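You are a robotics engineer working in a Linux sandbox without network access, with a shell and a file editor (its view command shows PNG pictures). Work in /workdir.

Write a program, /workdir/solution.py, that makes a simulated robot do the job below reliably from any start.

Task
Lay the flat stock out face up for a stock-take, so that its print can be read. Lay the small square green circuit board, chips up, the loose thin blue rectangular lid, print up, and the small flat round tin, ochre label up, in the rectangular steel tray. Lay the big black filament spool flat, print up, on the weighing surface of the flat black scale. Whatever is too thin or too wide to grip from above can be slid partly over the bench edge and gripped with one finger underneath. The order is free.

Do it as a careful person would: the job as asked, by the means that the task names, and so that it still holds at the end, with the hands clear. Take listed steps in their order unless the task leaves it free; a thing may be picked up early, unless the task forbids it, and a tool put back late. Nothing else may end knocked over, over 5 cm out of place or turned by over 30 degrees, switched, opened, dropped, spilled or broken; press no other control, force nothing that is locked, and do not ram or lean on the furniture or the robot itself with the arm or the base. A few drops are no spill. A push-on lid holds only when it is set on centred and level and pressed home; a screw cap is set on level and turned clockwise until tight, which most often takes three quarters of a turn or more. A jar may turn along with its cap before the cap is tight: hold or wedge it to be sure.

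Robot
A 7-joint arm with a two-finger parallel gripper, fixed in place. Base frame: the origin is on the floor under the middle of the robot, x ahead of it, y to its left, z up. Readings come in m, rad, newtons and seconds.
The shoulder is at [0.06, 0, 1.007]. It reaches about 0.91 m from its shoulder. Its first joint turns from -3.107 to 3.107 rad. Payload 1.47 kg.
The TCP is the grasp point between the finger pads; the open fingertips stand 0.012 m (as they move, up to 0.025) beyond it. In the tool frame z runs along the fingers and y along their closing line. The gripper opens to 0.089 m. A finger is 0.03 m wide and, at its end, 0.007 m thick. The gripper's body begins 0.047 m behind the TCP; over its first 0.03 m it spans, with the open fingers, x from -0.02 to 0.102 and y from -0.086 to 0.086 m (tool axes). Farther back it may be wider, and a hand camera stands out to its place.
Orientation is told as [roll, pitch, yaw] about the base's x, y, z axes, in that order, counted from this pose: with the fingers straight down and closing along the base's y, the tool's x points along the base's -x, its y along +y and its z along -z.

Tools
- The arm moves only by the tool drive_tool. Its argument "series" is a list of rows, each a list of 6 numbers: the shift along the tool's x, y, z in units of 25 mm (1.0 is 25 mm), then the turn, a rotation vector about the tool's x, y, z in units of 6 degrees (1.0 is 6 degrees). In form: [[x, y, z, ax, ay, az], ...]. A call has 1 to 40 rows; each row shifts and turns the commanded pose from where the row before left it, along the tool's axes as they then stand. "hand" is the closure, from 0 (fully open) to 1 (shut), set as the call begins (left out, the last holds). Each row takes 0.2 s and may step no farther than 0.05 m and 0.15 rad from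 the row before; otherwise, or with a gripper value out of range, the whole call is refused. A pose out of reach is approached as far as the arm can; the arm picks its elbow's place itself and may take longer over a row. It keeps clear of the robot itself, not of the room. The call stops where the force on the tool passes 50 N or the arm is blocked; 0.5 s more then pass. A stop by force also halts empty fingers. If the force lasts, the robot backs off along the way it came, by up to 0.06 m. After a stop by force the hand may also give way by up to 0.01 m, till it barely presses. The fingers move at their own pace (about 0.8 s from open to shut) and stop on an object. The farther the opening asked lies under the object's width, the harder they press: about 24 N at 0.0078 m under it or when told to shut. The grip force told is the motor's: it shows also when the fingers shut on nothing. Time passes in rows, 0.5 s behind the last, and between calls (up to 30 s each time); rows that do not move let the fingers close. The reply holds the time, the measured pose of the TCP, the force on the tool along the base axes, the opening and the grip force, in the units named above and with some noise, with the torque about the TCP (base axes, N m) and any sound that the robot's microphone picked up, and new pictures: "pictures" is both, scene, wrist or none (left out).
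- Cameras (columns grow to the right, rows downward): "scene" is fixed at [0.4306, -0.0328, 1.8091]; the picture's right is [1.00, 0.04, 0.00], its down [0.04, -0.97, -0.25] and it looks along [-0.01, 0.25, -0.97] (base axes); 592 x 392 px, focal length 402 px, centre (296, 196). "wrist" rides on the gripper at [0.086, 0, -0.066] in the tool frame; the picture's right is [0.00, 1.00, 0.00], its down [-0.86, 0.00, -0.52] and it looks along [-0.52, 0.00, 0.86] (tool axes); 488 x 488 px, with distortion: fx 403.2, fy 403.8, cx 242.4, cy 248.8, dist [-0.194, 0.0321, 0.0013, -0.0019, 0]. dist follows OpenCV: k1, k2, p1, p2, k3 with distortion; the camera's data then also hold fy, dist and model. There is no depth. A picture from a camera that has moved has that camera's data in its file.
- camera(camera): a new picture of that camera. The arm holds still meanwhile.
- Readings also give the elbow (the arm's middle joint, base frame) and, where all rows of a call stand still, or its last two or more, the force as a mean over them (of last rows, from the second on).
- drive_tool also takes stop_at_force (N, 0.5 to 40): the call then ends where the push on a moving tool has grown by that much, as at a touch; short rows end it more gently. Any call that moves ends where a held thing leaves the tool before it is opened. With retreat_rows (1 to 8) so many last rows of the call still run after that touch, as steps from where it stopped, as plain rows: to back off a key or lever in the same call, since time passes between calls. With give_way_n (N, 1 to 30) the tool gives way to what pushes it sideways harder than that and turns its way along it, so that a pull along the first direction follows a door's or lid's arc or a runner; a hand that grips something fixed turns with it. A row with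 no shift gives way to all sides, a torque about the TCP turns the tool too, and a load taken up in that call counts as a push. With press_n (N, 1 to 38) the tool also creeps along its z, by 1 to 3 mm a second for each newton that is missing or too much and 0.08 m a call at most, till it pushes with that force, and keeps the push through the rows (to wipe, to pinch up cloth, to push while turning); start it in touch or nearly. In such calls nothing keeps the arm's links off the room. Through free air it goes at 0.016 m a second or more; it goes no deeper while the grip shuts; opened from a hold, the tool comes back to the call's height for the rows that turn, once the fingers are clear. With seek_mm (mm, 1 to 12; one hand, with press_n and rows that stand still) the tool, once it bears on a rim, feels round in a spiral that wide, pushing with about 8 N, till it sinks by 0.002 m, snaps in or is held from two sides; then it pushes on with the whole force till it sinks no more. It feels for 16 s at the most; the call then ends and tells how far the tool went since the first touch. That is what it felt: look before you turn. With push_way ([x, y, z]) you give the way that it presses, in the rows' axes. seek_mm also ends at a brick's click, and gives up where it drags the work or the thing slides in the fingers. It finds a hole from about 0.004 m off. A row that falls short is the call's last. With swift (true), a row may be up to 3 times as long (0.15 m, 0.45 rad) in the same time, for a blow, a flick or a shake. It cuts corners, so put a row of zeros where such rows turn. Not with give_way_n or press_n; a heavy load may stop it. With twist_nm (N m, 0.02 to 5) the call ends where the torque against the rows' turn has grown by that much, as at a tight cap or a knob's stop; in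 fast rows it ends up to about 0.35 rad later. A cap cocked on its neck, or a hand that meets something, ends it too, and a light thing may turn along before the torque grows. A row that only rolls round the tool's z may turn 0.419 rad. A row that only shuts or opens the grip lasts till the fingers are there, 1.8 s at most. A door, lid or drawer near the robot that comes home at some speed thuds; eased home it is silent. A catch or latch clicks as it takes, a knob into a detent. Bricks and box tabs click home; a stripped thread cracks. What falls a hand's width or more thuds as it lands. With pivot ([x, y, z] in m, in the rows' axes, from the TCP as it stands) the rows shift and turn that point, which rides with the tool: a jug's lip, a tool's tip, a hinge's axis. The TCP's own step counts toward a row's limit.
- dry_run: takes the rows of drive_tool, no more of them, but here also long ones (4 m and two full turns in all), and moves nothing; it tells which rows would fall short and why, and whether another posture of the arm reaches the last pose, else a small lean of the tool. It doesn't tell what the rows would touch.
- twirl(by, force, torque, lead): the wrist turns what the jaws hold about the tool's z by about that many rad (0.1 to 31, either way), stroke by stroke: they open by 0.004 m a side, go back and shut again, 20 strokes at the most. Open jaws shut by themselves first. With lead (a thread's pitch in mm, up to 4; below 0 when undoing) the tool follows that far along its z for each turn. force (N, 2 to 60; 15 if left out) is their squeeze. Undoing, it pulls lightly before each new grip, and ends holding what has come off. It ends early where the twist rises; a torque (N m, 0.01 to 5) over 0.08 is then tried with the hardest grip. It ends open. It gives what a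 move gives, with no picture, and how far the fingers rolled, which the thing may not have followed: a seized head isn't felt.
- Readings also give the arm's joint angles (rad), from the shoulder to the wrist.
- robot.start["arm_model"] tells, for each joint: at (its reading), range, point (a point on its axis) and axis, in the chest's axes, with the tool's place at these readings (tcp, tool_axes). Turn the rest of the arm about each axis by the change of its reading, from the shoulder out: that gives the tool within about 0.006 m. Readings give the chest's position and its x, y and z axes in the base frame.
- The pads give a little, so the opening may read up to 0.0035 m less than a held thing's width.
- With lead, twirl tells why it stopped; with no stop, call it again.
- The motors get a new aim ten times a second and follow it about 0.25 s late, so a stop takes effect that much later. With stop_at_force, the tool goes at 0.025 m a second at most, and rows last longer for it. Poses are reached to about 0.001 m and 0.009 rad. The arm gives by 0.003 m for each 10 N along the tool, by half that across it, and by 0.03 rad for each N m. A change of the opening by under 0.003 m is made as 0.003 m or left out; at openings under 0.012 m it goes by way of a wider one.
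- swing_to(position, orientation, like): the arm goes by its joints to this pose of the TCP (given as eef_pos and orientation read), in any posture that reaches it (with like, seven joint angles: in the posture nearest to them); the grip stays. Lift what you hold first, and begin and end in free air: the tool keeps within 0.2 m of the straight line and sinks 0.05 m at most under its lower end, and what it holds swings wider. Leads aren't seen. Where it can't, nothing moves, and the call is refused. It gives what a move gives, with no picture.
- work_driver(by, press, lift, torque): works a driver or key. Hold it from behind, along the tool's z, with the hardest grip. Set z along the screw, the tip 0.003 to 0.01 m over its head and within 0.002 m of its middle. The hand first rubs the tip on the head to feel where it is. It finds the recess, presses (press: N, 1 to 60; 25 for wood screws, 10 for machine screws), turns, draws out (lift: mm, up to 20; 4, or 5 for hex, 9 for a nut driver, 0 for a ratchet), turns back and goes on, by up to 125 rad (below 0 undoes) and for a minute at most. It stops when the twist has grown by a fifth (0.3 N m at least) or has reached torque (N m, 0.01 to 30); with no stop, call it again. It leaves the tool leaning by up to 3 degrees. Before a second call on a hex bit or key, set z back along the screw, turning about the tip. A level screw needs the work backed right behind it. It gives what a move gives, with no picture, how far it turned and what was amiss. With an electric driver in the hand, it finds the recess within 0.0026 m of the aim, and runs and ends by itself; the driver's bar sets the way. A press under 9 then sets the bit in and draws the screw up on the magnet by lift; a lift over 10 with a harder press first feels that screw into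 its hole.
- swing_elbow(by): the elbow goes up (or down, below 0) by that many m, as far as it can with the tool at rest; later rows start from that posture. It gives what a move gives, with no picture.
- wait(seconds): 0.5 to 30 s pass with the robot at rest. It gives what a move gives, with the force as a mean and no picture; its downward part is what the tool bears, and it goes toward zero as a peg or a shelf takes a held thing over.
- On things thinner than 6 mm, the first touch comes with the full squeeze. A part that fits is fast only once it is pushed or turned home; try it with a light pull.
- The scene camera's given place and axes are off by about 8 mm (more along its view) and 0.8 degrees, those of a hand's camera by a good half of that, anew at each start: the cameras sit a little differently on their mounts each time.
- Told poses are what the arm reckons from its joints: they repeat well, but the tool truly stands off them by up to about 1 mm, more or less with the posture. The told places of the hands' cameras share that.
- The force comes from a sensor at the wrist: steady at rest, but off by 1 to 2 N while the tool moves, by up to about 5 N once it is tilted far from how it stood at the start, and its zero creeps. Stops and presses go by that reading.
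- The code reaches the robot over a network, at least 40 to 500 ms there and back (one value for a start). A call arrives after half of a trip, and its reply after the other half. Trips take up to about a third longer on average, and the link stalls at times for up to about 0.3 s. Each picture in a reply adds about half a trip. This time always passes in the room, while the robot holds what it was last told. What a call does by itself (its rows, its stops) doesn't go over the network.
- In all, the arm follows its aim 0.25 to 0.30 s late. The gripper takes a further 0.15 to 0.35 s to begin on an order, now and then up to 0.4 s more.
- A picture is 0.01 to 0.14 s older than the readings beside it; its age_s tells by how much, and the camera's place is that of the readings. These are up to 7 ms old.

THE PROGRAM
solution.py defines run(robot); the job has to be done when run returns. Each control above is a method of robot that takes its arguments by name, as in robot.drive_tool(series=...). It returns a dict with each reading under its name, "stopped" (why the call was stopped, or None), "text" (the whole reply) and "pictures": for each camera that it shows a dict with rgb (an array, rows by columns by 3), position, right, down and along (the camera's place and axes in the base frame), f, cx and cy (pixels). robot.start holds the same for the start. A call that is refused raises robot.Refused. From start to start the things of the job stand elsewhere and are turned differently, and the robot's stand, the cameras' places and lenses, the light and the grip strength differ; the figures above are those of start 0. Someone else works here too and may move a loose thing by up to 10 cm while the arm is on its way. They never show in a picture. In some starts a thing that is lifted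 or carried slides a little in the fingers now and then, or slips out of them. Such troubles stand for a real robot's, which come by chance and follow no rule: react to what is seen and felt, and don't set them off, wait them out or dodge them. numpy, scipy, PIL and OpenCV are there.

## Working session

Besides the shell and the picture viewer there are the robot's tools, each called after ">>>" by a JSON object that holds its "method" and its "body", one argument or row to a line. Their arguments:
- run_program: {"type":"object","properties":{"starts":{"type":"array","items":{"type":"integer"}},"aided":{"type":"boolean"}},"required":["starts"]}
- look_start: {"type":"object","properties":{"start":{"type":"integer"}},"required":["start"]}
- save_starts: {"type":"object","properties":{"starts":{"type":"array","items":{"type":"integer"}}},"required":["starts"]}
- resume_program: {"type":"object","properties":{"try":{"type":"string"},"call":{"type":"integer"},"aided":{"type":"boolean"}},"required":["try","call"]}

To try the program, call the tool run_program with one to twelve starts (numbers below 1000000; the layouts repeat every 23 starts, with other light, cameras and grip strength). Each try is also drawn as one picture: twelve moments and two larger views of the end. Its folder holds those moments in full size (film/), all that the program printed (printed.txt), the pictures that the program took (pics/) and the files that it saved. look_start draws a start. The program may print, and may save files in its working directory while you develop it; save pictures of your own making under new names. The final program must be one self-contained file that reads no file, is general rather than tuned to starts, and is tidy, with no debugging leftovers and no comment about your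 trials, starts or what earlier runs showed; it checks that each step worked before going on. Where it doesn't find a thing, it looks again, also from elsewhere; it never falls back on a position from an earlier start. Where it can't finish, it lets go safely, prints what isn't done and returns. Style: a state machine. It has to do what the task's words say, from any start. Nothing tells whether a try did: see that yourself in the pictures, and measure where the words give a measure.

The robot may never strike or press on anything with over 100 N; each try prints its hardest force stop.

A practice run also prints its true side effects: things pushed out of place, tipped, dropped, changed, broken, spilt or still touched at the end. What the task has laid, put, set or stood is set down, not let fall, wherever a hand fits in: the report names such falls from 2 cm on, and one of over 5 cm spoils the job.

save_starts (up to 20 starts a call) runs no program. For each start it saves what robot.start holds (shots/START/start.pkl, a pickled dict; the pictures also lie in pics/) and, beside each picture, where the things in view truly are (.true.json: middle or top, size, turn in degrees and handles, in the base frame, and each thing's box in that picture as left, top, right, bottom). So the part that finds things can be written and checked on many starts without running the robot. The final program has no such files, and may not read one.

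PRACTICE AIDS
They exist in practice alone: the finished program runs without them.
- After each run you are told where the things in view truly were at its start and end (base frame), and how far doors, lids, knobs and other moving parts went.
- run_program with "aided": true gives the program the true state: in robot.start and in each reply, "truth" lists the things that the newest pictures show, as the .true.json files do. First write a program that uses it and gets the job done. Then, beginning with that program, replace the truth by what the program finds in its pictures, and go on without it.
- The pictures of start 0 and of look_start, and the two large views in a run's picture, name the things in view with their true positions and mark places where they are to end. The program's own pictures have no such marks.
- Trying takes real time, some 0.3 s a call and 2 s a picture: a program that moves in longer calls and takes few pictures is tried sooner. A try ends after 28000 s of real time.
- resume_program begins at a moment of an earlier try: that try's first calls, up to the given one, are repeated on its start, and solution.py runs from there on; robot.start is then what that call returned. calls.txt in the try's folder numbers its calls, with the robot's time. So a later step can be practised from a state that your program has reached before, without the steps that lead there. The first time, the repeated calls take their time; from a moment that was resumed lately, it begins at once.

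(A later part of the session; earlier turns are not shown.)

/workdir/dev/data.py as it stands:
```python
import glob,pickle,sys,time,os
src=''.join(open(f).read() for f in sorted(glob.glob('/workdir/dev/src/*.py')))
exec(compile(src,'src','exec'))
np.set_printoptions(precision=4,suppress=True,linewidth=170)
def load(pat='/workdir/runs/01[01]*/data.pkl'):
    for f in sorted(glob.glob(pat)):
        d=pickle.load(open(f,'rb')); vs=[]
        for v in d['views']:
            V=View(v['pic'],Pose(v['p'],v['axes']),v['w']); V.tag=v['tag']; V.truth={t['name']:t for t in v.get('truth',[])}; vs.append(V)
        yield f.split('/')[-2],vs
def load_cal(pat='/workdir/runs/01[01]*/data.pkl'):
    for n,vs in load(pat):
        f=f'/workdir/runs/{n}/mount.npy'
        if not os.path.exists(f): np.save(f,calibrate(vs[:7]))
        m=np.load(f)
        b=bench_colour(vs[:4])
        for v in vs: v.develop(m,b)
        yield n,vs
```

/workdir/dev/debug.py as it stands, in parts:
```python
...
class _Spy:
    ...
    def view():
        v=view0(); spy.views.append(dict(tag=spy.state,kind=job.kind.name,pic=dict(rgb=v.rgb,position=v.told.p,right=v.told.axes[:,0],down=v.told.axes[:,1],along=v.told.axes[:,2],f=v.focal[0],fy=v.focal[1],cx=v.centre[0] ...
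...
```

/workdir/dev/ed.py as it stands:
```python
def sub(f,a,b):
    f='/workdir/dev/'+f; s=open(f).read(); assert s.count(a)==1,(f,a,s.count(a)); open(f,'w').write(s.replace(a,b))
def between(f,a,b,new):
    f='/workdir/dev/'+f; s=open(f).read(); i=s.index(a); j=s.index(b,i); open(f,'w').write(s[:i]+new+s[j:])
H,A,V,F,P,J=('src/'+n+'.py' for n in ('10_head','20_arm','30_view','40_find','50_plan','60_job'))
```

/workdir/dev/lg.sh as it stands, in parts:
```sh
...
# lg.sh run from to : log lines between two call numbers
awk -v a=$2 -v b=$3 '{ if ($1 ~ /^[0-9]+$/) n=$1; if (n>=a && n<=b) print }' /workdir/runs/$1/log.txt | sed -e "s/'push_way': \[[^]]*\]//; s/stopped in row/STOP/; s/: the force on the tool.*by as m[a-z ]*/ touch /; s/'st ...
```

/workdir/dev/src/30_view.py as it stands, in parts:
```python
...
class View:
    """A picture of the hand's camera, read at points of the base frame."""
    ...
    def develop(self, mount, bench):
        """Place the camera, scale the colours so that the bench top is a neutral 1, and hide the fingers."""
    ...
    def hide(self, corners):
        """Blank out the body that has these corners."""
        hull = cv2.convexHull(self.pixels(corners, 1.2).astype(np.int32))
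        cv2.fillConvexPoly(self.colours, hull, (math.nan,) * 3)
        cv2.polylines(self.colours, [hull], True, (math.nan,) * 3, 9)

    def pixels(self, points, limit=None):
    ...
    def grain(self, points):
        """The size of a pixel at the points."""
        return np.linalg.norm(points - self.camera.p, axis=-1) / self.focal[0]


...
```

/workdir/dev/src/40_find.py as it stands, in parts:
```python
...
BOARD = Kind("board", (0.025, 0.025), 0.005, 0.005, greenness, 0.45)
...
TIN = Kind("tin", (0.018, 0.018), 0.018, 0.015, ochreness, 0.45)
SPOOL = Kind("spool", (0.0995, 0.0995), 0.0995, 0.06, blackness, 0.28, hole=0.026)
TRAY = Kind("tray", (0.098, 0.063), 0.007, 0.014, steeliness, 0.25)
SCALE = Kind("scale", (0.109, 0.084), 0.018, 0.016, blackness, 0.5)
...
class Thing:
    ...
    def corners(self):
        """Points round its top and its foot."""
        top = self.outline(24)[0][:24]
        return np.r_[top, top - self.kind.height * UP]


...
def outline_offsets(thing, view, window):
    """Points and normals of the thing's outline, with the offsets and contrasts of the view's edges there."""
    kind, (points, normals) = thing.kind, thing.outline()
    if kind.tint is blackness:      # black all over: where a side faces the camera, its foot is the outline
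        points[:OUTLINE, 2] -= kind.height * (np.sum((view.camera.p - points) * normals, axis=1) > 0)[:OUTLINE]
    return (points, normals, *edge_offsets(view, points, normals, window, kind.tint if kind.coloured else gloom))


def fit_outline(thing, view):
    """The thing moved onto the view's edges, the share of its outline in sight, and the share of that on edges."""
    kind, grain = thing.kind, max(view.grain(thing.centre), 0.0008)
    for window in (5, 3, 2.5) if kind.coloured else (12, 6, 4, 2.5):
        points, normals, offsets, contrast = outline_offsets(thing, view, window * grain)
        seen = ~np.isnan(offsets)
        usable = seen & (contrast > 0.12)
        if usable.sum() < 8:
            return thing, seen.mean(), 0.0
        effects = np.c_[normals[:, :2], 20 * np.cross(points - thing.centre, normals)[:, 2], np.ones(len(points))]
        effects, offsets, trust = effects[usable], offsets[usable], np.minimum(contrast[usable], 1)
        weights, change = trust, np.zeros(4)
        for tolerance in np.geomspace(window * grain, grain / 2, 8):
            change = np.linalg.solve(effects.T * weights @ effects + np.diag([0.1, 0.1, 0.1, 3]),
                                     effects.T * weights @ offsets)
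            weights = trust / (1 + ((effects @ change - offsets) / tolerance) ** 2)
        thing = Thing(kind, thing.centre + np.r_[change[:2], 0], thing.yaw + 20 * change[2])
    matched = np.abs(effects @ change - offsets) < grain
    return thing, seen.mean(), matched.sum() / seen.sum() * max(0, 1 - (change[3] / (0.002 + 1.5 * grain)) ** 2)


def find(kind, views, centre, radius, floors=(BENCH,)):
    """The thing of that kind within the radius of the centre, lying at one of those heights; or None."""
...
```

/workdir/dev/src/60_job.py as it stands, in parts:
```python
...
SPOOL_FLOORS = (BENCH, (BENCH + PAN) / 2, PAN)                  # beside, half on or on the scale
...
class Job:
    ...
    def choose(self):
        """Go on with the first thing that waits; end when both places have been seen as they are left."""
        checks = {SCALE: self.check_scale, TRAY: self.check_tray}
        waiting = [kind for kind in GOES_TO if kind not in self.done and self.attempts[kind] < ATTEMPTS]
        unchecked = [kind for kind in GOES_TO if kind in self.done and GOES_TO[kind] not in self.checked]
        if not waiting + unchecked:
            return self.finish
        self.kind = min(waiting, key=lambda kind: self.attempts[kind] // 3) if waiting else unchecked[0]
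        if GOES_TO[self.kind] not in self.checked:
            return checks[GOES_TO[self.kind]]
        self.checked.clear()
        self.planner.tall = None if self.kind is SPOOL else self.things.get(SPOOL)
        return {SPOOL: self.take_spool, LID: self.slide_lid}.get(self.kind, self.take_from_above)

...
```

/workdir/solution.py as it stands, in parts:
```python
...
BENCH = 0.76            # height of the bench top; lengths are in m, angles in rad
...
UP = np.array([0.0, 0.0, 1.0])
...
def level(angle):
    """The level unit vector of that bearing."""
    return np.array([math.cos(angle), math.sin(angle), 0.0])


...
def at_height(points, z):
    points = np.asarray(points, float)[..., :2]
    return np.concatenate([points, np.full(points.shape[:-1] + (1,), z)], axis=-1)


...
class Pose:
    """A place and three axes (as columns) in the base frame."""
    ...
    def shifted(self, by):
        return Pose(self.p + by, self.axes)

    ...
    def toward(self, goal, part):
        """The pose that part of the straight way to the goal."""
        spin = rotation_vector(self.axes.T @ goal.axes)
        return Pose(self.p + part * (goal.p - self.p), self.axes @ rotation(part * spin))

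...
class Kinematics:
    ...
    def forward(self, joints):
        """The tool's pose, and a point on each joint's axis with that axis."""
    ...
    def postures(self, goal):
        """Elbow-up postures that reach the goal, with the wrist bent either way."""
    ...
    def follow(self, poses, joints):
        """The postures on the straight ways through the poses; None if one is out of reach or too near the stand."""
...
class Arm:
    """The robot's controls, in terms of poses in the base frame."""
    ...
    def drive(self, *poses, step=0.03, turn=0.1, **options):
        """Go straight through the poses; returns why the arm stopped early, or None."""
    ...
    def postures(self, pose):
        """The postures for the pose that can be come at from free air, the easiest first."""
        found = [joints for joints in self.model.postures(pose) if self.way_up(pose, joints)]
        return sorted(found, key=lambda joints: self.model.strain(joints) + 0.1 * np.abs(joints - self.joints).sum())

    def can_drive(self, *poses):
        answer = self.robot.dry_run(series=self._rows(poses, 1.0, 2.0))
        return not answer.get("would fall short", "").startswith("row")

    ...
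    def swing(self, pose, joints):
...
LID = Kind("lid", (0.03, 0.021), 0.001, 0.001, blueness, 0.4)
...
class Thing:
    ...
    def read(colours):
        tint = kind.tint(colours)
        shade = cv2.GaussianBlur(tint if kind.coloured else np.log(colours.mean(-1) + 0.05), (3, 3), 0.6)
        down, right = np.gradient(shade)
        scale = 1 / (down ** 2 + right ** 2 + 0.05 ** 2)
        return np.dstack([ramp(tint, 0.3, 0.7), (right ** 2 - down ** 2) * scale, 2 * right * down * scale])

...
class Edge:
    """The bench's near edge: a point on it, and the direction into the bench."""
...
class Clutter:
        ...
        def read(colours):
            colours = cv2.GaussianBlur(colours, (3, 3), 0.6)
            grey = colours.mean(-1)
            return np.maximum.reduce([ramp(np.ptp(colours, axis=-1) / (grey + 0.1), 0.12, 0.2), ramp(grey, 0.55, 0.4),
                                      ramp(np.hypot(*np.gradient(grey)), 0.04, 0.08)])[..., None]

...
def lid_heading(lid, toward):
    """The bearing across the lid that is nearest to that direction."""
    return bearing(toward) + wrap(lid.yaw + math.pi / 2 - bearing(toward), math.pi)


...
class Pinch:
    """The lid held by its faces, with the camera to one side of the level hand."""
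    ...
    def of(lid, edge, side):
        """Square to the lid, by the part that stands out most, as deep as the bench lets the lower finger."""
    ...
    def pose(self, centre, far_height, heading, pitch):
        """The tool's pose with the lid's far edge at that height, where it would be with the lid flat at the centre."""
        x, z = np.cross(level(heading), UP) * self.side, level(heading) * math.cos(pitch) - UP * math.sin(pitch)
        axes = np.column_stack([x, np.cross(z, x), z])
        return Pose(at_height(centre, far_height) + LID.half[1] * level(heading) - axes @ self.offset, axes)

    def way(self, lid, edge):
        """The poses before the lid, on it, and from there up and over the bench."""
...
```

>>> {"method": "run_program", "body": {
  "starts": [2,17,16,1,3,4],
  "aided": true
}}

```text
start 2: the program ran to its end; ended at 520 s after 253 calls; force stops 0; side effects: none; picture: runs/019_start2/film.png
truly, at the start (base frame, m): power board middle [0.753, -0.11, 0.765], turned 59.0 degrees; steel charging tray middle [0.39, -0.14, 0.767], turned -90.0 degrees; screw box lid middle [0.39, 0.06, 0.761], turned -90.0 degrees; flux tin middle [0.728, 0.02, 0.767], turned -53.0 degrees; black filament spool middle [0.415, 0.249, 0.79], turned 154.0 degrees; kitchen scale pan top [0.468, 0.535, 0.778], turned -90.0 degrees; checker load key middle [0.627, -0.215, 0.783], slid to -0.0 (shut 0.0, open 0.002); battery checker middle [0.635, -0.18, 0.774], turned -90.0 degrees; radio throttle stick middle [0.69, -0.32, 0.821], turned to -25.0 degrees (shut -25.0, open 25.0); radio power key middle [0.698, -0.365, 0.801], slid to -0.0 (shut 0.0, open 0.002); radio roll stick middle [0.702, -0.41, 0.823], turned to -0.0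 degrees (shut -25.0, open 25.0); radio transmitter middle [0.737, -0.365, 0.78], turned -90.0 degrees; radio arm key middle [0.753, -0.305, 0.801], slid to -0.0 (shut 0.0, open 0.002); white propeller middle [0.595, 0.0, 0.769], turned -90.0 degrees; long cable small plug middle [0.6, -0.511, 0.763], turned 0.0 degrees; short cable small plug middle [0.64, -0.541, 0.763], turned 0.0 degrees
truly, at the end (base frame, m): power board middle [0.385, -0.092, 0.769], turned 30.0 degrees; steel charging tray middle [0.39, -0.14, 0.767], turned -90.0 degrees; screw box lid middle [0.317, 0.415, 0.761], turned -90.0 degrees; flux tin middle [0.365, -0.184, 0.771], turned -32.0 degrees; black filament spool middle [0.472, 0.537, 0.808], turned 155.0 degrees; kitchen scale pan top [0.468, 0.535, 0.778], turned -90.0 degrees; white propeller middle [0.595, 0.0, 0.769], turned -90.0 degrees; battery checker middle [0.635, -0.18, 0.774], turned -90.0 degrees; radio throttle stick middle [0.69, -0.32, 0.821], turned to -25.0 degrees (shut -25.0, open 25.0)
truly, parts that move: checker load key slides from 0 (shut) to 2 (open) mm: -0 at the start, -0 to -0 on the way, -0 at the end; radio throttle stick turns from -25 (shut) to 25 (open) degrees: -25 at the start, -25 to -25 on the way, -25 at the end; radio power key slides from 0 (shut) to 2 (open) mm: -0 at the start, -0 to -0 on the way, -0 at the end; radio roll stick turns from -25 (shut) to 25 (open) degrees: -0 at the start, -0 to -0 on the way, -0 at the end; radio arm key slides from 0 (shut) to 2 (open) mm: -0 at the start, -0 to -0 on the way, -0 at the end; kitchen scale tare button slides from 0 (shut) to 2 (open) mm: -0 at the start, -0 to -0 on the way, -0 at the end; flux remover button slides from 0 (shut) to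 3 (open) mm: -0 at the start, -0 to -0 on the way, -0 at the end; charger start key slides from 0 (shut) to 2 (open) mm: -0 at the start, -0 to -0 on the way, -0 at the end
lid, pinch_lid: it found no way there; nothing moved
lid, pinch_lid: it found no way there; nothing moved
lid, pinch_lid: it found no way there; nothing moved
tin, grip: it has moved
lid, pinch_lid: it found no way there; nothing moved
lid, pinch_lid: it found no way there; nothing moved
lid, pinch_lid: it found no way there; nothing moved
done: the spool face up in its place, the scale
NOT DONE: the lid face up in its place, the tray
done: the board face up in its place, the tray
done: the tin face up in its place, the tray

start 17: the program ran to its end; ended at 295 s after 149 calls; force stops 0; side effects: none; picture: runs/019_start17/film.png
truly, at the start (base frame, m): power board middle [0.609, 0.384, 0.765], turned -76.0 degrees; steel charging tray middle [0.582, 0.056, 0.767], turned -83.0 degrees; screw box lid middle [0.304, 0.247, 0.761], turned -45.0 degrees; flux tin middle [0.354, 0.453, 0.767], turned -63.0 degrees; black filament spool middle [0.148, 0.47, 0.79], turned -42.0 degrees; kitchen scale pan top [0.023, 0.639, 0.778], turned -45.0 degrees; paint brush middle [0.392, 0.52, 0.768], turned -45.0 degrees; white propeller middle [0.491, 0.35, 0.769], turned -45.0 degrees; thrust stand arm key middle [0.561, 0.587, 0.797], slid to -0.0 (shut 0.0, open 0.002); thrust stand throttle dial middle [0.607, 0.55, 0.805], turned to 0.0 degrees (shut 0.0, open 180.0); sponge middle [0.262, 0.658, 0.776]; battery checker middle [0.647, 0.251, 0.774], turned -45.0 degrees
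truly, at the end (base frame, m): power board middle [0.598, 0.101, 0.769], turned -173.0 degrees; steel charging tray middle [0.582, 0.056, 0.767], turned -83.0 degrees; screw box lid middle [0.617, 0.01, 0.765], turned -83.0 degrees; flux tin middle [0.564, 0.009, 0.771], turned -124.0 degrees; black filament spool middle [0.025, 0.639, 0.808], turned -45.0 degrees; kitchen scale pan top [0.023, 0.639, 0.778], turned -45.0 degrees; flux remover button middle [0.078, 0.792, 0.893], slid to -0.0 (shut 0.0, open 0.003); kitchen scale tare button middle [-0.011, 0.526, 0.779], slid to -0.0 (shut 0.0, open 0.002); kitchen scale middle [0.011, 0.626, 0.769], turned -45.0 degrees; flux remover can middle [0.078, 0.792, 0.822], turned -45.0 degrees; sponge middle [0.262, 0.658, 0.776]
truly, parts that move: thrust stand arm key slides from 0 (shut) to 2 (open) mm: -0 at the start, -0 to -0 on the way, -0 at the end; thrust stand throttle dial turns from 0 (shut) to 180 (open) degrees: 0 at the start, 0 to 0 on the way, 0 at the end; checker load key slides from 0 (shut) to 2 (open) mm: -0 at the start, -0 to -0 on the way, -0 at the end; kitchen scale tare button slides from 0 (shut) to 2 (open) mm: -0 at the start, -0 to -0 on the way, -0 at the end; flux remover button slides from 0 (shut) to 3 (open) mm: -0 at the start, -0 to -0 on the way, -0 at the end; radio throttle stick turns from -25 (shut) to 25 (open) degrees: -25 at the start, -25 to -25 on the way, -25 at the end; radio roll stick turns from -25 (shut) to 25 (open) degrees: -0 at the start, -0 to -0 on the way, -0 at the end; charger mode dial turns from 0 (shut) to 180 (open) degrees: 0 at the start, 0 to 0 on the way, 0 at the end
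spool, grip: it has moved
done: the spool face up in its place, the scale
done: the lid face up in its place, the tray
done: the board face up in its place, the tray
done: the tin face up in its place, the tray

start 16: the program ran to its end; ended at 332 s after 154 calls; force stops 0; side effects: none; picture: runs/019_start16/film.png
truly, at the start (base frame, m): power board middle [0.689, 0.313, 0.765], turned -88.0 degrees; steel charging tray middle [0.614, 0.018, 0.767], turned 162.0 degrees; screw box lid middle [0.375, 0.177, 0.761], turned -45.0 degrees; flux tin middle [0.529, 0.205, 0.767], turned -99.0 degrees; black filament spool middle [0.262, 0.375, 0.79], turned -74.0 degrees; kitchen scale pan top [0.094, 0.568, 0.778], turned -45.0 degrees; white propeller middle [0.562, 0.279, 0.769], turned -45.0 degrees; paint brush middle [0.463, 0.449, 0.768], turned -45.0 degrees; thrust stand arm key middle [0.632, 0.516, 0.797], slid to -0.0 (shut 0.0, open 0.002); thrust stand throttle dial middle [0.677, 0.479, 0.805], turned to 0.0 degrees (shut 0.0, open 180.0); sponge middle [0.332, 0.587, 0.776]; battery checker middle [0.718, 0.18, 0.774], turned -45.0 degrees; checker load key middle [0.737, 0.15, 0.783], slid to -0.0 (shut 0.0, open 0.002)
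truly, at the end (base frame, m): power board middle [0.564, 0.038, 0.769], turned -93.0 degrees; steel charging tray middle [0.615, 0.018, 0.767], turned 162.0 degrees; screw box lid middle [0.678, 0.01, 0.765], turned -93.0 degrees; flux tin middle [0.623, 0.003, 0.771], turned -170.0 degrees; black filament spool middle [0.094, 0.569, 0.808], turned -75.0 degrees; kitchen scale pan top [0.094, 0.568, 0.778], turned -45.0 degrees; flux remover button middle [0.148, 0.721, 0.893], slid to -0.0 (shut 0.0, open 0.003); kitchen scale tare button middle [0.059, 0.455, 0.779], slid to -0.0 (shut 0.0, open 0.002); kitchen scale middle [0.081, 0.555, 0.769], turned -45.0 degrees; flux remover can middle [0.148, 0.721, 0.822], turned -45.0 degrees; sponge middle [0.332, 0.587, 0.776]
truly, parts that move: thrust stand arm key slides from 0 (shut) to 2 (open) mm: -0 at the start, -0 to -0 on the way, -0 at the end; thrust stand throttle dial turns from 0 (shut) to 180 (open) degrees: 0 at the start, 0 to 0 on the way, 0 at the end; checker load key slides from 0 (shut) to 2 (open) mm: -0 at the start, -0 to -0 on the way, -0 at the end; flux remover button slides from 0 (shut) to 3 (open) mm: -0 at the start, -0 to -0 on the way, -0 at the end; kitchen scale tare button slides from 0 (shut) to 2 (open) mm: -0 at the start, -0 to -0 on the way, -0 at the end; charger start key slides from 0 (shut) to 2 (open) mm: -0 at the start, -0 to -0 on the way, -0 at the end; radio throttle stick turns from -25 (shut) to 25 (open) degrees: -25 at the start, -25 to -25 on the way, -25 at the end; radio arm key slides from 0 (shut) to 2 (open) mm: -0 at the start, -0 to -0 on the way, -0 at the end
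lid, pinch_lid: it found no way there; nothing moved
done: the spool face up in its place, the scale
done: the lid face up in its place, the tray
done: the board face up in its place, the tray
done: the tin face up in its place, the tray

start 1: the program ran to its end; ended at 295 s after 180 calls; force stops 0; side effects: none; picture: runs/019_start1/film.png
truly, at the start (base frame, m): power board middle [0.837, -0.066, 0.765], turned 101.0 degrees; steel charging tray middle [0.665, 0.008, 0.767], turned 2.0 degrees; screw box lid middle [0.516, 0.106, 0.761], turned -45.0 degrees; flux tin middle [0.583, 0.161, 0.767], turned -155.0 degrees; black filament spool middle [0.376, 0.297, 0.79], turned 35.0 degrees; kitchen scale pan top [0.235, 0.497, 0.778], turned -45.0 degrees
truly, at the end (base frame, m): power board middle [0.674, -0.002, 0.769], turned 91.0 degrees; steel charging tray middle [0.665, 0.009, 0.767], turned 1.0 degrees; screw box lid middle [0.729, -0.004, 0.765], turned -89.0 degrees; flux tin middle [0.605, -0.005, 0.771], turned 165.0 degrees; black filament spool middle [0.376, 0.297, 0.79], turned 35.0 degrees; kitchen scale pan top [0.235, 0.497, 0.778], turned -45.0 degrees; white propeller middle [0.704, 0.209, 0.769], turned -45.0 degrees; checker load key middle [0.878, 0.079, 0.783], slid to -0.0 (shut 0.0, open 0.002); battery checker middle [0.859, 0.11, 0.774], turned -45.0 degrees; radio throttle stick middle [0.997, 0.049, 0.821], turned to -25.0 degrees (shut -25.0, open 25.0); paint brush middle [0.605, 0.378, 0.768], turned -45.0 degrees
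truly, parts that move: flux remover button slides from 0 (shut) to 3 (open) mm: -0 at the start, -0 to -0 on the way, -0 at the end; thrust stand throttle dial turns from 0 (shut) to 180 (open) degrees: 0 at the start, 0 to 0 on the way, 0 at the end; thrust stand arm key slides from 0 (shut) to 2 (open) mm: -0 at the start, -0 to -0 on the way, -0 at the end; kitchen scale tare button slides from 0 (shut) to 2 (open) mm: -0 at the start, -0 to -0 on the way, -0 at the end; radio throttle stick turns from -25 (shut) to 25 (open) degrees: -25 at the start, -25 to -25 on the way, -25 at the end; checker load key slides from 0 (shut) to 2 (open) mm: -0 at the start, -0 to -0 on the way, -0 at the end; tool drawer slides from 0 (shut) to 320 (open) mm: 0 at the start, 0 to 0 on the way, 0 at the end; tape drawer slides from 0 (shut) to 320 (open) mm: 0 at the start, 0 to 0 on the way, 0 at the end
spool, grip: it has moved
spool, grip: it has moved
spool, grip: it has moved
spool, grip: it has moved
spool, grip: it has moved
spool, grip: it has moved
NOT DONE: the spool face up in its place, the scale
done: the lid face up in its place, the tray
done: the board face up in its place, the tray
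done: the tin face up in its place, the tray

start 3: the program ran to its end; ended at 287 s after 154 calls; force stops 0; side effects: none; picture: runs/019_start3/film.png
truly, at the start (base frame, m): power board middle [0.604, 0.112, 0.765], turned -114.0 degrees; steel charging tray middle [0.684, -0.057, 0.767], turned 150.0 degrees; screw box lid middle [0.481, 0.142, 0.761], turned -45.0 degrees; flux tin middle [0.732, 0.08, 0.767], turned -167.0 degrees; black filament spool middle [0.36, 0.359, 0.79], turned 103.0 degrees; kitchen scale pan top [0.2, 0.533, 0.778], turned -45.0 degrees
truly, at the end (base frame, m): power board middle [0.639, -0.024, 0.769], turned -106.0 degrees; steel charging tray middle [0.684, -0.057, 0.767], turned 150.0 degrees; screw box lid middle [0.742, -0.078, 0.765], turned -106.0 degrees; flux tin middle [0.689, -0.07, 0.771], turned 148.0 degrees; black filament spool middle [0.199, 0.531, 0.808], turned 104.0 degrees; kitchen scale pan top [0.198, 0.527, 0.778], turned -45.0 degrees; kitchen scale tare button middle [0.164, 0.414, 0.779], slid to -0.0 (shut 0.0, open 0.002); flux remover button middle [0.254, 0.686, 0.893], slid to -0.0 (shut 0.0, open 0.003); kitchen scale middle [0.186, 0.514, 0.769], turned -45.0 degrees; flux remover can middle [0.254, 0.686, 0.822], turned -45.0 degrees; sponge middle [0.438, 0.552, 0.776]
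truly, parts that move: flux remover button slides from 0 (shut) to 3 (open) mm: -0 at the start, -0 to -0 on the way, -0 at the end; kitchen scale tare button slides from 0 (shut) to 2 (open) mm: -0 at the start, -0 to -0 on the way, -0 at the end; thrust stand throttle dial turns from 0 (shut) to 180 (open) degrees: 0 at the start, 0 to 0 on the way, 0 at the end; thrust stand arm key slides from 0 (shut) to 2 (open) mm: -0 at the start, -0 to -0 on the way, -0 at the end; checker load key slides from 0 (shut) to 2 (open) mm: -0 at the start, -0 to -0 on the way, -0 at the end; radio throttle stick turns from -25 (shut) to 25 (open) degrees: -25 at the start, -25 to -25 on the way, -25 at the end; radio power key slides from 0 (shut) to 2 (open) mm: -0 at the start, -0 to -0 on the way, -0 at the end; radio roll stick turns from -25 (shut) to 25 (open) degrees: -0 at the start, -0 to -0 on the way, -0 at the end
spool, lay: it touches down too high
done: the spool face up in its place, the scale
done: the lid face up in its place, the tray
done: the board face up in its place, the tray
done: the tin face up in its place, the tray

start 4: the program ran to its end; ended at 301 s after 132 calls; force stops 0; side effects: none; picture: runs/019_start4/film.png
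truly, at the start (base frame, m): power board middle [0.75, 0.322, 0.765], turned 44.0 degrees; steel charging tray middle [0.767, -0.159, 0.767], turned 158.0 degrees; screw box lid middle [0.481, 0.142, 0.761], turned -45.0 degrees; flux tin middle [0.541, 0.176, 0.767], turned 88.0 degrees; black filament spool middle [0.387, 0.354, 0.79], turned 32.0 degrees; kitchen scale pan top [0.2, 0.533, 0.778], turned -45.0 degrees; kitchen scale middle [0.187, 0.52, 0.769], turned -45.0 degrees; sponge middle [0.438, 0.552, 0.776]; flux remover button middle [0.254, 0.686, 0.893], slid to -0.0 (shut 0.0, open 0.003); paint brush middle [0.569, 0.414, 0.768], turned -45.0 degrees; flux remover can middle [0.254, 0.686, 0.822], turned -45.0 degrees; soldering iron middle [0.454, 0.72, 0.796], turned -45.0 degrees; iron rest middle [0.457, 0.716, 0.782], turned -45.0 degrees
truly, at the end (base frame, m): power board middle [0.776, -0.149, 0.769], turned -22.0 degrees; steel charging tray middle [0.767, -0.159, 0.767], turned 158.0 degrees; screw box lid middle [0.831, -0.168, 0.765], turned -112.0 degrees; flux tin middle [0.715, -0.125, 0.771], turned 21.0 degrees; black filament spool middle [0.202, 0.538, 0.808], turned 32.0 degrees; kitchen scale pan top [0.2, 0.533, 0.778], turned -45.0 degrees; flux remover button middle [0.254, 0.686, 0.893], slid to -0.0 (shut 0.0, open 0.003); kitchen scale tare button middle [0.165, 0.42, 0.779], slid to -0.0 (shut 0.0, open 0.002); kitchen scale middle [0.187, 0.52, 0.769], turned -45.0 degrees; flux remover can middle [0.254, 0.686, 0.822], turned -45.0 degrees; sponge middle [0.438, 0.552, 0.776]
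truly, parts that move: flux remover button slides from 0 (shut) to 3 (open) mm: -0 at the start, -0 to -0 on the way, -0 at the end; kitchen scale tare button slides from 0 (shut) to 2 (open) mm: -0 at the start, -0 to -0 on the way, -0 at the end; thrust stand throttle dial turns from 0 (shut) to 180 (open) degrees: 0 at the start, 0 to 0 on the way, 0 at the end; thrust stand arm key slides from 0 (shut) to 2 (open) mm: -0 at the start, -0 to -0 on the way, -0 at the end; checker load key slides from 0 (shut) to 2 (open) mm: -0 at the start, -0 to -0 on the way, -0 at the end; radio roll stick turns from -25 (shut) to 25 (open) degrees: -0 at the start, -0 to -0 on the way, -0 at the end; tool drawer slides from 0 (shut) to 320 (open) mm: 0 at the start, 0 to 0 on the way, 0 at the end; thrust stand guard turns from 0 (shut) to 95 (open) degrees: -0 at the start, -0 to -0 on the way, -0 at the end
done: the spool face up in its place, the scale
done: the lid face up in its place, the tray
done: the board face up in its place, the tray
done: the tin face up in its place, the tray
```

```bash
cd /workdir && grep -h -B3 "REFUSED" runs/019_start2/log.txt runs/019_start16/log.txt | grep -v "^--\|edge\|hand'" | sed -E 's/([0-9]\.[0-9]{3})[0-9]+/\1/g' | cut -c1-200; echo; grep -h "spool\|SETBACK" runs/019_start1/log.txt | grep "find\|confirm" | head -8; echo; awk '/== grip spool/{f=1} f{print} /== check_scale/{if(f)exit}' runs/019_start3/log.txt | sed -e "s/stopped in row/STOP/; s/: the force on the tool.*by as m[a-z ]*/ touch /; s/, /,/g" | cut -c1-170
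```

```text
73 drive 3 {} t165 p[0.322, 0.294, 0.979] w0.020 F[0.1, -0.3, 0.0]  ([0.316, 0.286, 0.761], -111.0, 0)
   REFUSED swing_to it found no way there; nothing moved [0.323, 0.421, 0.98] [1.792, 1.045, -0.477, 1.413, 2.086, -1.508, -2.391]
99 drive 2 {} t217 p[0.292, 0.329, 0.979] w0.020 F[-0.2, -0.4, -0.5]  ([0.316, 0.362, 0.761], -90.0, 0)
   REFUSED swing_to it found no way there; nothing moved [0.290, 0.451, 0.98] [1.733, 0.824, -0.159, 1.786, 1.678, -1.498, 1.027]
119 drive 2 {} t261 p[0.292, 0.33, 0.979] w0.020 F[-0.2, -0.6, -0.5]  ([0.316, 0.363, 0.761], -90.0, 0)
   REFUSED swing_to it found no way there; nothing moved [0.290, 0.452, 0.98] [1.733, 0.826, -0.159, 1.782, 1.678, -1.499, 1.025]
203 drive 3 {} t434 p[0.295, 0.379, 0.979] w0.020 F[0.2, -0.3, -0.4]  ([0.316, 0.413, 0.761], -90.0, 0)
   REFUSED swing_to it found no way there; nothing moved [0.286, 0.504, 0.98] [1.725, 0.973, -0.170, 1.461, 1.704, -1.500, 0.848]
223 drive 2 {} t474 p[0.293, 0.378, 0.979] w0.020 F[0.2, -0.1, -0.6]  ([0.317, 0.414, 0.761], -90.0, 0)
   REFUSED swing_to it found no way there; nothing moved [0.285, 0.505, 0.98] [1.726, 0.977, -0.170, 1.452, 1.705, -1.501, 0.844]
243 drive 2 {} t513 p[0.294, 0.380, 0.980] w0.020 F[0.5, -0.2, -0.3]  ([0.317, 0.415, 0.761], -90.0, 0)
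   REFUSED swing_to it found no way there; nothing moved [0.285, 0.506, 0.98] [1.726, 0.980, -0.170, 1.447, 1.705, -1.500, 0.841]
67 drive 3 {} t154 p[0.388, 0.017, 0.980] w0.02 F[-0.6, -0.8, -0.3]  ([0.428, 0.02, 0.761], -45.0, 0)
   REFUSED swing_to it found no way there; nothing moved [0.378, -0.031, 0.98] [-0.982, -0.261, -0.010, 2.878, 1.392, 1.670, -1.054]

   find spool [0.7, -0.4] z0.820 sc 0.72 seen 1.00 m 0.89
   find spool None
   find spool [1.2, -0.4] z0.820 sc 0.82 seen 1.00 m 0.66
   confirm spool False [0.7, 0.6] shift 1.1 seen 0.47 m 0.56
   find spool None
   find spool [1.5, -0.0] z0.820 sc 0.82 seen 1.00 m 0.67
   confirm spool False [0.6, 0.6] shift 1.1 seen 0.49 m 0.53
   find spool None

== grip spool
25 camera view 10
   confirm spool True [1.9,1.3] shift 1.3 seen 0.51 m 0.81
26 drive 1 {} t59 p[0.3093,0.3298,0.8516] w0.0889 F[-0.1,-0.3,-0.3]  ([0.36,0.359,0.79],103.0,0)
27 drive 12 {'stop_at_force': 5} t62 p[0.3101,0.3309,0.7924] w0.0889 F[0.4,-0.1,-0.1]  ([0.36,0.359,0.79],103.0,0)
28 drive 5 {'hand': 1.0} t64 p[0.3108,0.3311,0.7924] w0.0763 F[-1.8,-2.3,5.1]  ([0.362,0.361,0.79],104.0,0)
29 drive 4 {} t66 p[0.3107,0.3308,0.8317] w0.0763 F[0.3,-0.2,-8.5]  ([0.361,0.36,0.829],104.0,0)
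== carry spool
30 drive 19 {} t70 p[0.1486,0.5056,0.8325] w0.0763 F[0.2,0.1,-5.7]  ([0.199,0.535,0.808],105.0,0)
== lay spool
31 camera view 11
   has_moved scale False [0.3,0.8] shift 0.1 seen 0.15 m 1.00
32 drive 6 {'stop_at_force': 7} t72 p[0.1496,0.5054,0.8327] w0.0763 F[0.1,0.1,-5.7] STOP 3 touch ([0.2,0.535,0.808],105.0,0)
33 drive 6 {'stop_at_force': 7} t73 p[0.1492,0.5055,0.8332] w0.0763 F[-0.2,-0.3,-5.3] STOP 3 touch ([0.2,0.535,0.808],104.0,0)
   SETBACK it touches down too high
== recover spool
34 drive 17 {} t77 p[0.3093,0.33,0.8329] w0.0763 F[0.3,-0.2,-8.7]  ([0.36,0.36,0.808],105.0,0)
35 drive 23 {'stop_at_force': 7} t80 p[0.3091,0.3297,0.8146] w0.0763 F[0.0,-0.1,-8.5] STOP 12 touch ([0.36,0.359,0.79],105.0,0)
36 drive 14 {'stop_at_force': 7} t82 p[0.3094,0.33,0.8146] w0.0763 F[0.2,-0.2,-8.4] STOP 3 touch ([0.36,0.36,0.79],105.0,0)
37 drive 5 {'hand': 0.0} t84 p[0.3093,0.3301,0.8146] w0.0889 F[0.2,-0.3,-0.4]  ([0.361,0.361,0.79],105.0,0)
38 drive 9 {} t86 p[0.3098,0.3299,0.8995] w0.0889 F[0.1,-0.3,-0.7]  ([0.361,0.361,0.79],105.0,0)
39 drive 3 {} t87 p[0.3093,0.3294,0.98] w0.0889 F[0.1,-0.6,-0.7]  ([0.361,0.361,0.79],105.0,0)
== check_scale spool
```

```bash
cd /workdir && cat > dev/e7.py <<'E'


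def run(robot):
    arm=Arm(robot); home,j0=arm.pose,arm.joints; print(np.round(j0,2))
    lid=Thing(LID,np.array([0.316,0.286,0.761]),math.radians(-111)); edge=Edge(np.array([0.3095,0,BENCH]),level(0))
    for side in (-1,1):
      pinch=Pinch.of(lid,edge,side); way=pinch.way(lid,edge); start=way[0].shifted(0.06*UP); h=lid_heading(lid,edge.inward)
      for j in arm.model.postures(start):
        if arm.model.follow(way,j) is None: continue
        for pitch,out,z in itertools.product((0,.5,.9,1.3),(0,.08),(.98,1.08)):
            e=Pose(at_height(start.p,z)+out*level(h),pinch.pose(lid.centre,0,h,pitch).axes); path=arm.model.follow([e],j)
            if not path: print(side,pitch,out,z,'model no'); continue
            ja=arm.joints; q=[ja+(path[-1]-ja)*s for s in np.linspace(0,1,21)]
            info='%.3f zmin %.3f'%(min(map(arm.model.stand_clearance,q)),min(arm.model.forward(x)[0].p[2] for x in q))
            try: arm.swing(e,path[-1])
            except Setback: print(side,pitch,out,z,'REF',np.round(path[-1],1),info); continue
            print(side,pitch,out,z,'ok ',np.round(path[-1],1),info,np.abs(arm.joints-path[-1]).max().round(2),arm.can_drive(start,*way))
            try: arm.swing(home,j0)
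            except Setback: print('no way home')
E
cat dev/src/*.py dev/e7.py > solution.py
```

```text
(no output)
```

>>> {"method": "resume_program", "body": {
  "try": "019_start2",
  "call": 73
}}

```text
start 2: the program ran to its end; ended at 228 s after 39 calls; force stops 0; side effects: none; picture: runs/020_start2/film.png
truly, at the start (base frame, m): power board middle [0.753, -0.11, 0.765], turned 59.0 degrees; steel charging tray middle [0.39, -0.14, 0.767], turned -90.0 degrees; screw box lid middle [0.39, 0.06, 0.761], turned -90.0 degrees; flux tin middle [0.728, 0.02, 0.767], turned -53.0 degrees; black filament spool middle [0.415, 0.249, 0.79], turned 154.0 degrees; kitchen scale pan top [0.468, 0.535, 0.778], turned -90.0 degrees; checker load key middle [0.627, -0.215, 0.783], slid to -0.0 (shut 0.0, open 0.002); battery checker middle [0.635, -0.18, 0.774], turned -90.0 degrees; radio throttle stick middle [0.69, -0.32, 0.821], turned to -25.0 degrees (shut -25.0, open 25.0); radio power key middle [0.698, -0.365, 0.801], slid to -0.0 (shut 0.0, open 0.002); radio roll stick middle [0.702, -0.41, 0.823], turned to -0.0 degrees (shut -25.0, open 25.0); radio transmitter middle [0.737, -0.365, 0.78], turned -90.0 degrees; radio arm key middle [0.753, -0.305, 0.801], slid to -0.0 (shut 0.0, open 0.002); white propeller middle [0.595, 0.0, 0.769], turned -90.0 degrees; long cable small plug middle [0.6, -0.511, 0.763], turned 0.0 degrees; short cable small plug middle [0.64, -0.541, 0.763], turned 0.0 degrees
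truly, at the end (base frame, m): power board middle [0.753, -0.11, 0.765], turned 59.0 degrees; steel charging tray middle [0.39, -0.14, 0.767], turned -90.0 degrees; screw box lid middle [0.316, 0.286, 0.761], turned -111.0 degrees; flux tin middle [0.728, 0.02, 0.767], turned -53.0 degrees; black filament spool middle [0.472, 0.537, 0.808], turned 155.0 degrees; kitchen scale pan top [0.468, 0.535, 0.778], turned -90.0 degrees; kitchen scale tare button middle [0.364, 0.48, 0.779], slid to -0.0 (shut 0.0, open 0.002); kitchen scale middle [0.45, 0.535, 0.769], turned -90.0 degrees; sponge middle [0.65, 0.38, 0.776]; paint brush middle [0.645, 0.19, 0.768], turned -90.0 degrees
truly, parts that move: checker load key slides from 0 (shut) to 2 (open) mm: -0 at the start, -0 to -0 on the way, -0 at the end; radio throttle stick turns from -25 (shut) to 25 (open) degrees: -25 at the start, -25 to -25 on the way, -25 at the end; radio power key slides from 0 (shut) to 2 (open) mm: -0 at the start, -0 to -0 on the way, -0 at the end; radio roll stick turns from -25 (shut) to 25 (open) degrees: -0 at the start, -0 to -0 on the way, -0 at the end; radio arm key slides from 0 (shut) to 2 (open) mm: -0 at the start, -0 to -0 on the way, -0 at the end; kitchen scale tare button slides from 0 (shut) to 2 (open) mm: -0 at the start, -0 to -0 on the way, -0 at the end; charger start key slides from 0 (shut) to 2 (open) mm: -0 at the start, -0 to -0 on the way, -0 at the end; charger stop key slides from 0 (shut) to 2 (open) mm: -0 at the start, -0 to -0 on the way, -0 at the end
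[ 1.25 -0.66 -0.44  2.75 -0.55  0.51  0.39]
-1 0 0 0.98 model no
-1 0 0 1.08 model no
-1 0 0.08 0.98 ok  [ 1.6  0.1 -0.1  2.5 -1.3  1.7  1. ] 0.042 zmin 0.902 0.04 True
-1 0 0.08 1.08 model no
-1 0.5 0 0.98 ok  [ 1.6 -0.2  0.   2.4 -0.9  1.5  0.8] 0.031 zmin 0.937 0.05 True
-1 0.5 0 1.08 model no
-1 0.5 0.08 0.98 ok  [ 1.5 -0.3 -0.1  2.5 -1.1  1.4  0.7] 0.059 zmin 0.936 0.06 True
-1 0.5 0.08 1.08 ok  [ 1.5 -0.4 -0.1  2.4 -1.1  1.6  0.5] 0.058 zmin 0.969 0.06 True
-1 0.9 0 0.98 ok  [ 1.5 -0.4 -0.1  2.5 -0.7  1.3  0.5] 0.059 zmin 0.960 0.06 True
-1 0.9 0 1.08 ok  [ 1.6 -0.4 -0.1  2.2 -0.7  1.6  0.4] 0.061 zmin 0.979 0.06 True
-1 0.9 0.08 0.98 ok  [ 1.4 -0.4 -0.2  2.5 -0.8  1.2  0.4] 0.059 zmin 0.960 0.06 True
-1 0.9 0.08 1.08 ok  [ 1.5 -0.5 -0.2  2.3 -0.8  1.4  0.2] 0.061 zmin 0.980 0.07 True
-1 1.3 0 0.98 ok  [ 1.5 -0.5 -0.2  2.4 -0.4  1.2  0.2] 0.059 zmin 0.972 0.06 True
-1 1.3 0 1.08 ok  [ 1.5 -0.5 -0.2  2.2 -0.4  1.5  0.1] 0.059 zmin 0.978 0.07 True
-1 1.3 0.08 0.98 ok  [ 1.4 -0.4 -0.4  2.4 -0.5  1.1  0. ] 0.060 zmin 0.973 0.03 True
-1 1.3 0.08 1.08 ok  [ 1.4 -0.5 -0.4  2.2 -0.4  1.4 -0. ] 0.059 zmin 0.979 0.03 True
-1 0 0 0.98 model no
-1 0 0 1.08 model no
-1 0 0.08 0.98 model no
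-1 0 0.08 1.08 model no
-1 0.5 0 0.98 model no
-1 0.5 0 1.08 model no
-1 0.5 0.08 0.98 model no
-1 0.5 0.08 1.08 model no
-1 0.9 0 0.98 model no
-1 0.9 0 1.08 model no
-1 0.9 0.08 0.98 model no
-1 0.9 0.08 1.08 model no
-1 1.3 0 0.98 model no
-1 1.3 0 1.08 model no
-1 1.3 0.08 0.98 ok  [-0.1  0.3  1.4  1.9  2.5 -1.2 -2.9] 0.059 zmin 0.980 0.03 True
-1 1.3 0.08 1.08 model no
```

```bash
cd /workdir && cat > dev/sv.py <<'E'
from data import *
K={k.name:k for k in (LID,TRAY,SPOOL,BOARD,TIN,SCALE)}
def views(run):
    d=pickle.load(open(f'/workdir/runs/{run}/data.pkl','rb')); out=[]
    for v in d['views']:
        V=View(v['pic'],Pose(v['p'],v['axes']),v['w']); V.develop(d['mount'],d['bench']); V.tag=v['tag']; V.kind=v['kind']
        V.things={K[n]:Thing(K[n],*t) for n,t in v['things'].items()}; V.truth={t['name']:t for t in v['truth']}; V.edge=v['edge'] and Edge(*v['edge']); out.append(V)
    return out
def draw(V,th=None,size=488,gamma=0.6):
    im=np.clip(255*(V.rgb/255.)**gamma,0,255).astype(np.uint8)
    if th:
        t=fit_outline(th,V)[0]; g=max(V.grain(t.centre),0.0008); p,n,o,c=outline_offsets(t,V,2.5*g)
        for q,oo,cc in zip(V.pixels(p),o,c):
            if not np.isnan(oo): cv2.circle(im,tuple(map(int,q)),2,(0,255,0) if cc>0.12 and abs(oo)<g else (255,0,0) if cc>0.12 else (0,0,255),-1)
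    return cv2.resize(im,(size,size))
def save(ims,cols=4):
    while len(ims)%cols and len(ims)>cols: ims.append(0*ims[0])
    cv2.imwrite('/workdir/dev/m1.png',np.vstack([np.hstack(ims[i:i+cols]) for i in range(0,len(ims),cols)])[...,::-1])
E
cd dev && python - <<'E'
from sv import *
ims=[]
for r in ('019_start1','019_start3','019_start16'):
    V=[v for v in views(r) if v.tag=='grip' and v.kind=='spool'][0]; ims.append(draw(V,V.things[SPOOL],440))
save(ims)
E
```

```text
(no output)
```

View /workdir/dev/m1.png

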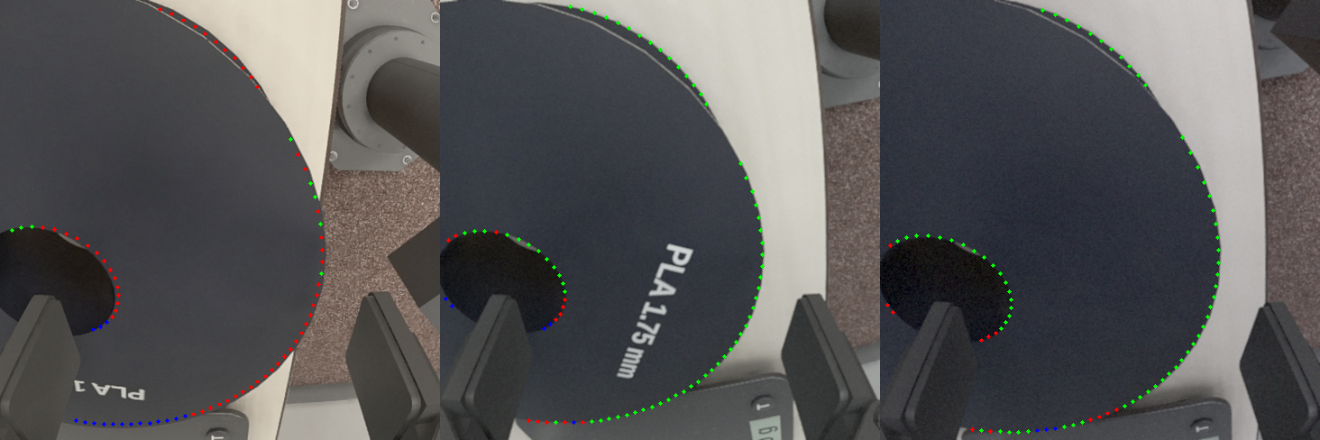

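```bash
cd /workdir/dev && python - <<'E'
from ed import *
sub(F,"kind, grain = thing.kind, max(view.grain(thing.centre), 0.0008)","kind = thing.kind\n    grain = max(view.grain(thing.centre), 0.0008 if kind.coloured else 0.0012)")
E
cat > t12.py <<'E'
from sv import *
rng=np.random.default_rng(0); T={};N={}
for r in [os.path.basename(f) for f in sorted(glob.glob('/workdir/runs/'+sys.argv[1]))]:
    if not os.path.exists(f'/workdir/runs/{r}/data.pkl'): continue
    for V in views(r):
        if V.tag in('grip','slide_lid') and V.camera.p[2]<1.02:
            k=K[V.kind]; th=V.things[k]; key=k.name
        elif V.tag=='check_scale':
            k=SCALE; th=V.things[k]; sp=find(SPOOL,[V],th.centre,0.2,SPOOL_FLOORS); key='scale'
            if sp: V.hide(sp.corners()); key='scale+'
        else: continue
        t,s,m=fit_outline(th,V); T.setdefault(key,[]).append((m,s,np.linalg.norm(t.centre-th.centre),r))
        for i in range(12):
            q=replace(th,centre=th.centre+level(rng.uniform(0,7))*rng.uniform(.02,.1),yaw=th.yaw+rng.uniform(-.1,.1)); t,s,m=fit_outline(q,V)
            if s>0.1 and np.linalg.norm(t.centre-q.centre)<0.012: N.setdefault(key,[]).append(m)
for k in T: print(k,len(T[k]),[(round(m,2),round(s,2),round(1000*d),r[2:]) for m,s,d,r in sorted(T[k])[:4]],'| false',len(N[k]),np.round(sorted(N[k])[-4:],2))
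E
python t12.py '01[289]*' | sed 's/np.float64//g'
```

```text
scale+ 24 [((0.99), (0.33), 0, '9_start3'), ((0.99), (0.32), 0, '8_start2'), ((0.99), (0.33), 0, '9_start3'), ((0.99), (0.19), 0, '8_start2')] | false 199 [0.56 0.57 0.67 0.67]
spool 18 [((0.13), (0.52), 7, '9_start17'), ((0.65), (0.48), 1, '9_start1'), ((0.66), (0.48), 1, '9_start1'), ((0.66), (0.48), 1, '9_start1')] | false 176 [0.46 0.46 0.59 1.  ]
lid 105 [(0.0, (0.22), 0, '8_start17'), ((0.66), (0.27), 5, '8_start2'), ((0.93), (0.37), 2, '2_start0'), ((0.95), (0.33), 0, '2_start0')] | false 1020 [0.3  0.32 0.32 0.33]
board 12 [(0.0, (1.0), 0, '8_start13'), ((0.97), (1.0), 1, '9_start1'), ((1.0), (1.0), 0, '9_start3'), ((1.0), (1.0), 0, '8_start2')] | false 134 [0.36 0.47 0.48 0.48]
tin 13 [(0.0, (1.0), 0, '9_start2'), ((0.98), (1.0), 0, '9_start3'), ((0.98), (1.0), 0, '9_start16'), ((0.98), (1.0), 0, '8_start13')] | false 134 [0.13 0.13 0.15 0.15]
scale 15 [((0.96), (1.0), 0, '9_start1'), ((0.96), (1.0), 0, '9_start1'), ((0.96), (1.0), 0, '9_start1'), ((0.97), (1.0), 0, '9_start1')] | false 106 [0.52 0.52 0.52 0.55]
```

```bash
cd /workdir && cat > dev/e8.py <<'E'


def run(robot):
    arm=Arm(robot); read=arm._read; z=[0]
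    def rd(r):
        t=[t for t in r['truth'] if t['name']=='black filament spool']
        if t: z[0]=t[0]['centre'][2]-r['eef_pos'][2]; z.append(t[0]['tilt'])
        z.append(r['clock']); return read(r)
    arm._read=rd
    p0=arm.pose; last=None
    for i in range(120):
        s=arm.drive(p0.shifted(level(0.8+math.pi/2)*0.02*(-1)**i*0.5),step=0.015)
        key=(round(z[0],3),round(arm.force[2]),round(arm.opening,3))
        if s or not last or abs(key[0]-last[0])>0.0015 or abs(key[1]-last[1])>1: print(i,z[-2:],key,s); last=key
        if arm.opening<0.05: break
E
cat dev/src/*.py dev/e8.py > solution.py
```

```text
(no output)
```

>>> {"method": "resume_program", "body": {
  "try": "019_start3",
  "call": 29,
  "aided": true
}}

```text
start 3: the program ran to its end; ended at 195 s after 120 calls; force stops 0; side effects: black spool is still touched; picture: runs/021_start3/film.png
truly, at the start (base frame, m): power board middle [0.604, 0.112, 0.765], turned -114.0 degrees; steel charging tray middle [0.684, -0.057, 0.767], turned 150.0 degrees; screw box lid middle [0.481, 0.142, 0.761], turned -45.0 degrees; flux tin middle [0.732, 0.08, 0.767], turned -167.0 degrees; black filament spool middle [0.36, 0.359, 0.79], turned 103.0 degrees; kitchen scale pan top [0.2, 0.533, 0.778], turned -45.0 degrees
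truly, at the end (base frame, m): power board middle [0.604, 0.112, 0.765], turned -114.0 degrees; steel charging tray middle [0.684, -0.057, 0.767], turned 150.0 degrees; screw box lid middle [0.481, 0.142, 0.761], turned -45.0 degrees; flux tin middle [0.732, 0.08, 0.767], turned -167.0 degrees; black filament spool middle [0.368, 0.354, 0.829], turned 104.0 degrees; kitchen scale middle [0.187, 0.52, 0.769], turned -45.0 degrees; sponge middle [0.438, 0.552, 0.776]; paint brush middle [0.569, 0.414, 0.768], turned -45.0 degrees; flux remover can middle [0.254, 0.686, 0.822], turned -45.0 degrees; white propeller middle [0.668, 0.244, 0.769], turned -45.0 degrees; iron rest middle [0.457, 0.716, 0.782], turned -45.0 degrees; soldering iron middle [0.454, 0.72, 0.796], turned -45.0 degrees
truly, parts that move: thrust stand throttle dial turns from 0 (shut) to 180 (open) degrees: 0 at the start, 0 to 0 on the way, 0 at the end; thrust stand arm key slides from 0 (shut) to 2 (open) mm: -0 at the start, -0 to -0 on the way, -0 at the end; checker load key slides from 0 (shut) to 2 (open) mm: -0 at the start, -0 to -0 on the way, -0 at the end; tape drawer slides from 0 (shut) to 320 (open) mm: 0 at the start, 0 to 0 on the way, 0 at the end; spares drawer slides from 0 (shut) to 320 (open) mm: 0 at the start, 0 to 0 on the way, 0 at the end
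0 [0, 67.2] (-0.002, -9, 0.076) None
37 [0, 108.2] (-0.004, -9, 0.076) None
46 [1, 117.7] (-0.002, -8, 0.076) None
82 [0, 155.9] (-0.004, -9, 0.076) None
84 [0, 158.0] (-0.002, -9, 0.076) None
108 [1, 183.7] (-0.004, -9, 0.076) None
109 [0, 184.7] (-0.002, -9, 0.076) None
```

```bash
cd /workdir && cat > dev/e8.py <<'E'


def run(robot):
    arm=Arm(robot); read=arm._read; z=[0]
    def rd(r):
        t=[t for t in r['truth'] if t['name']=='black filament spool']
        if t: z[0]=t[0]['centre'][2]-r['eef_pos'][2]; z.append(t[0]['tilt'])
        z.append(r['clock']); return read(r)
    arm._read=rd
    p0=arm.pose.shifted(0.03*UP); p1=Pose(np.array([0.1486,0.5056,0.8625]),p0.axes); last=None
    arm.drive(p0,step=0.01)
    for i,part in enumerate(np.tile(np.r_[np.linspace(0,1,9)[1:],np.linspace(1,0,9)[1:]],3)):
        s=arm.drive(p0.toward(p1,part),step=0.015)
        key=(round(z[0],3),round(arm.force[2]),round(arm.opening,3))
        if s or not last or abs(key[0]-last[0])>0.0025 or abs(key[1]-last[1])>1: print(i,part,z[-2:],key,s); last=key
        if arm.opening<0.05: break
    print(robot.drive_tool(series=[[0]*6])['text'][:700])
E
cat dev/src/*.py dev/e8.py > solution.py
```

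```text
(no output)
```

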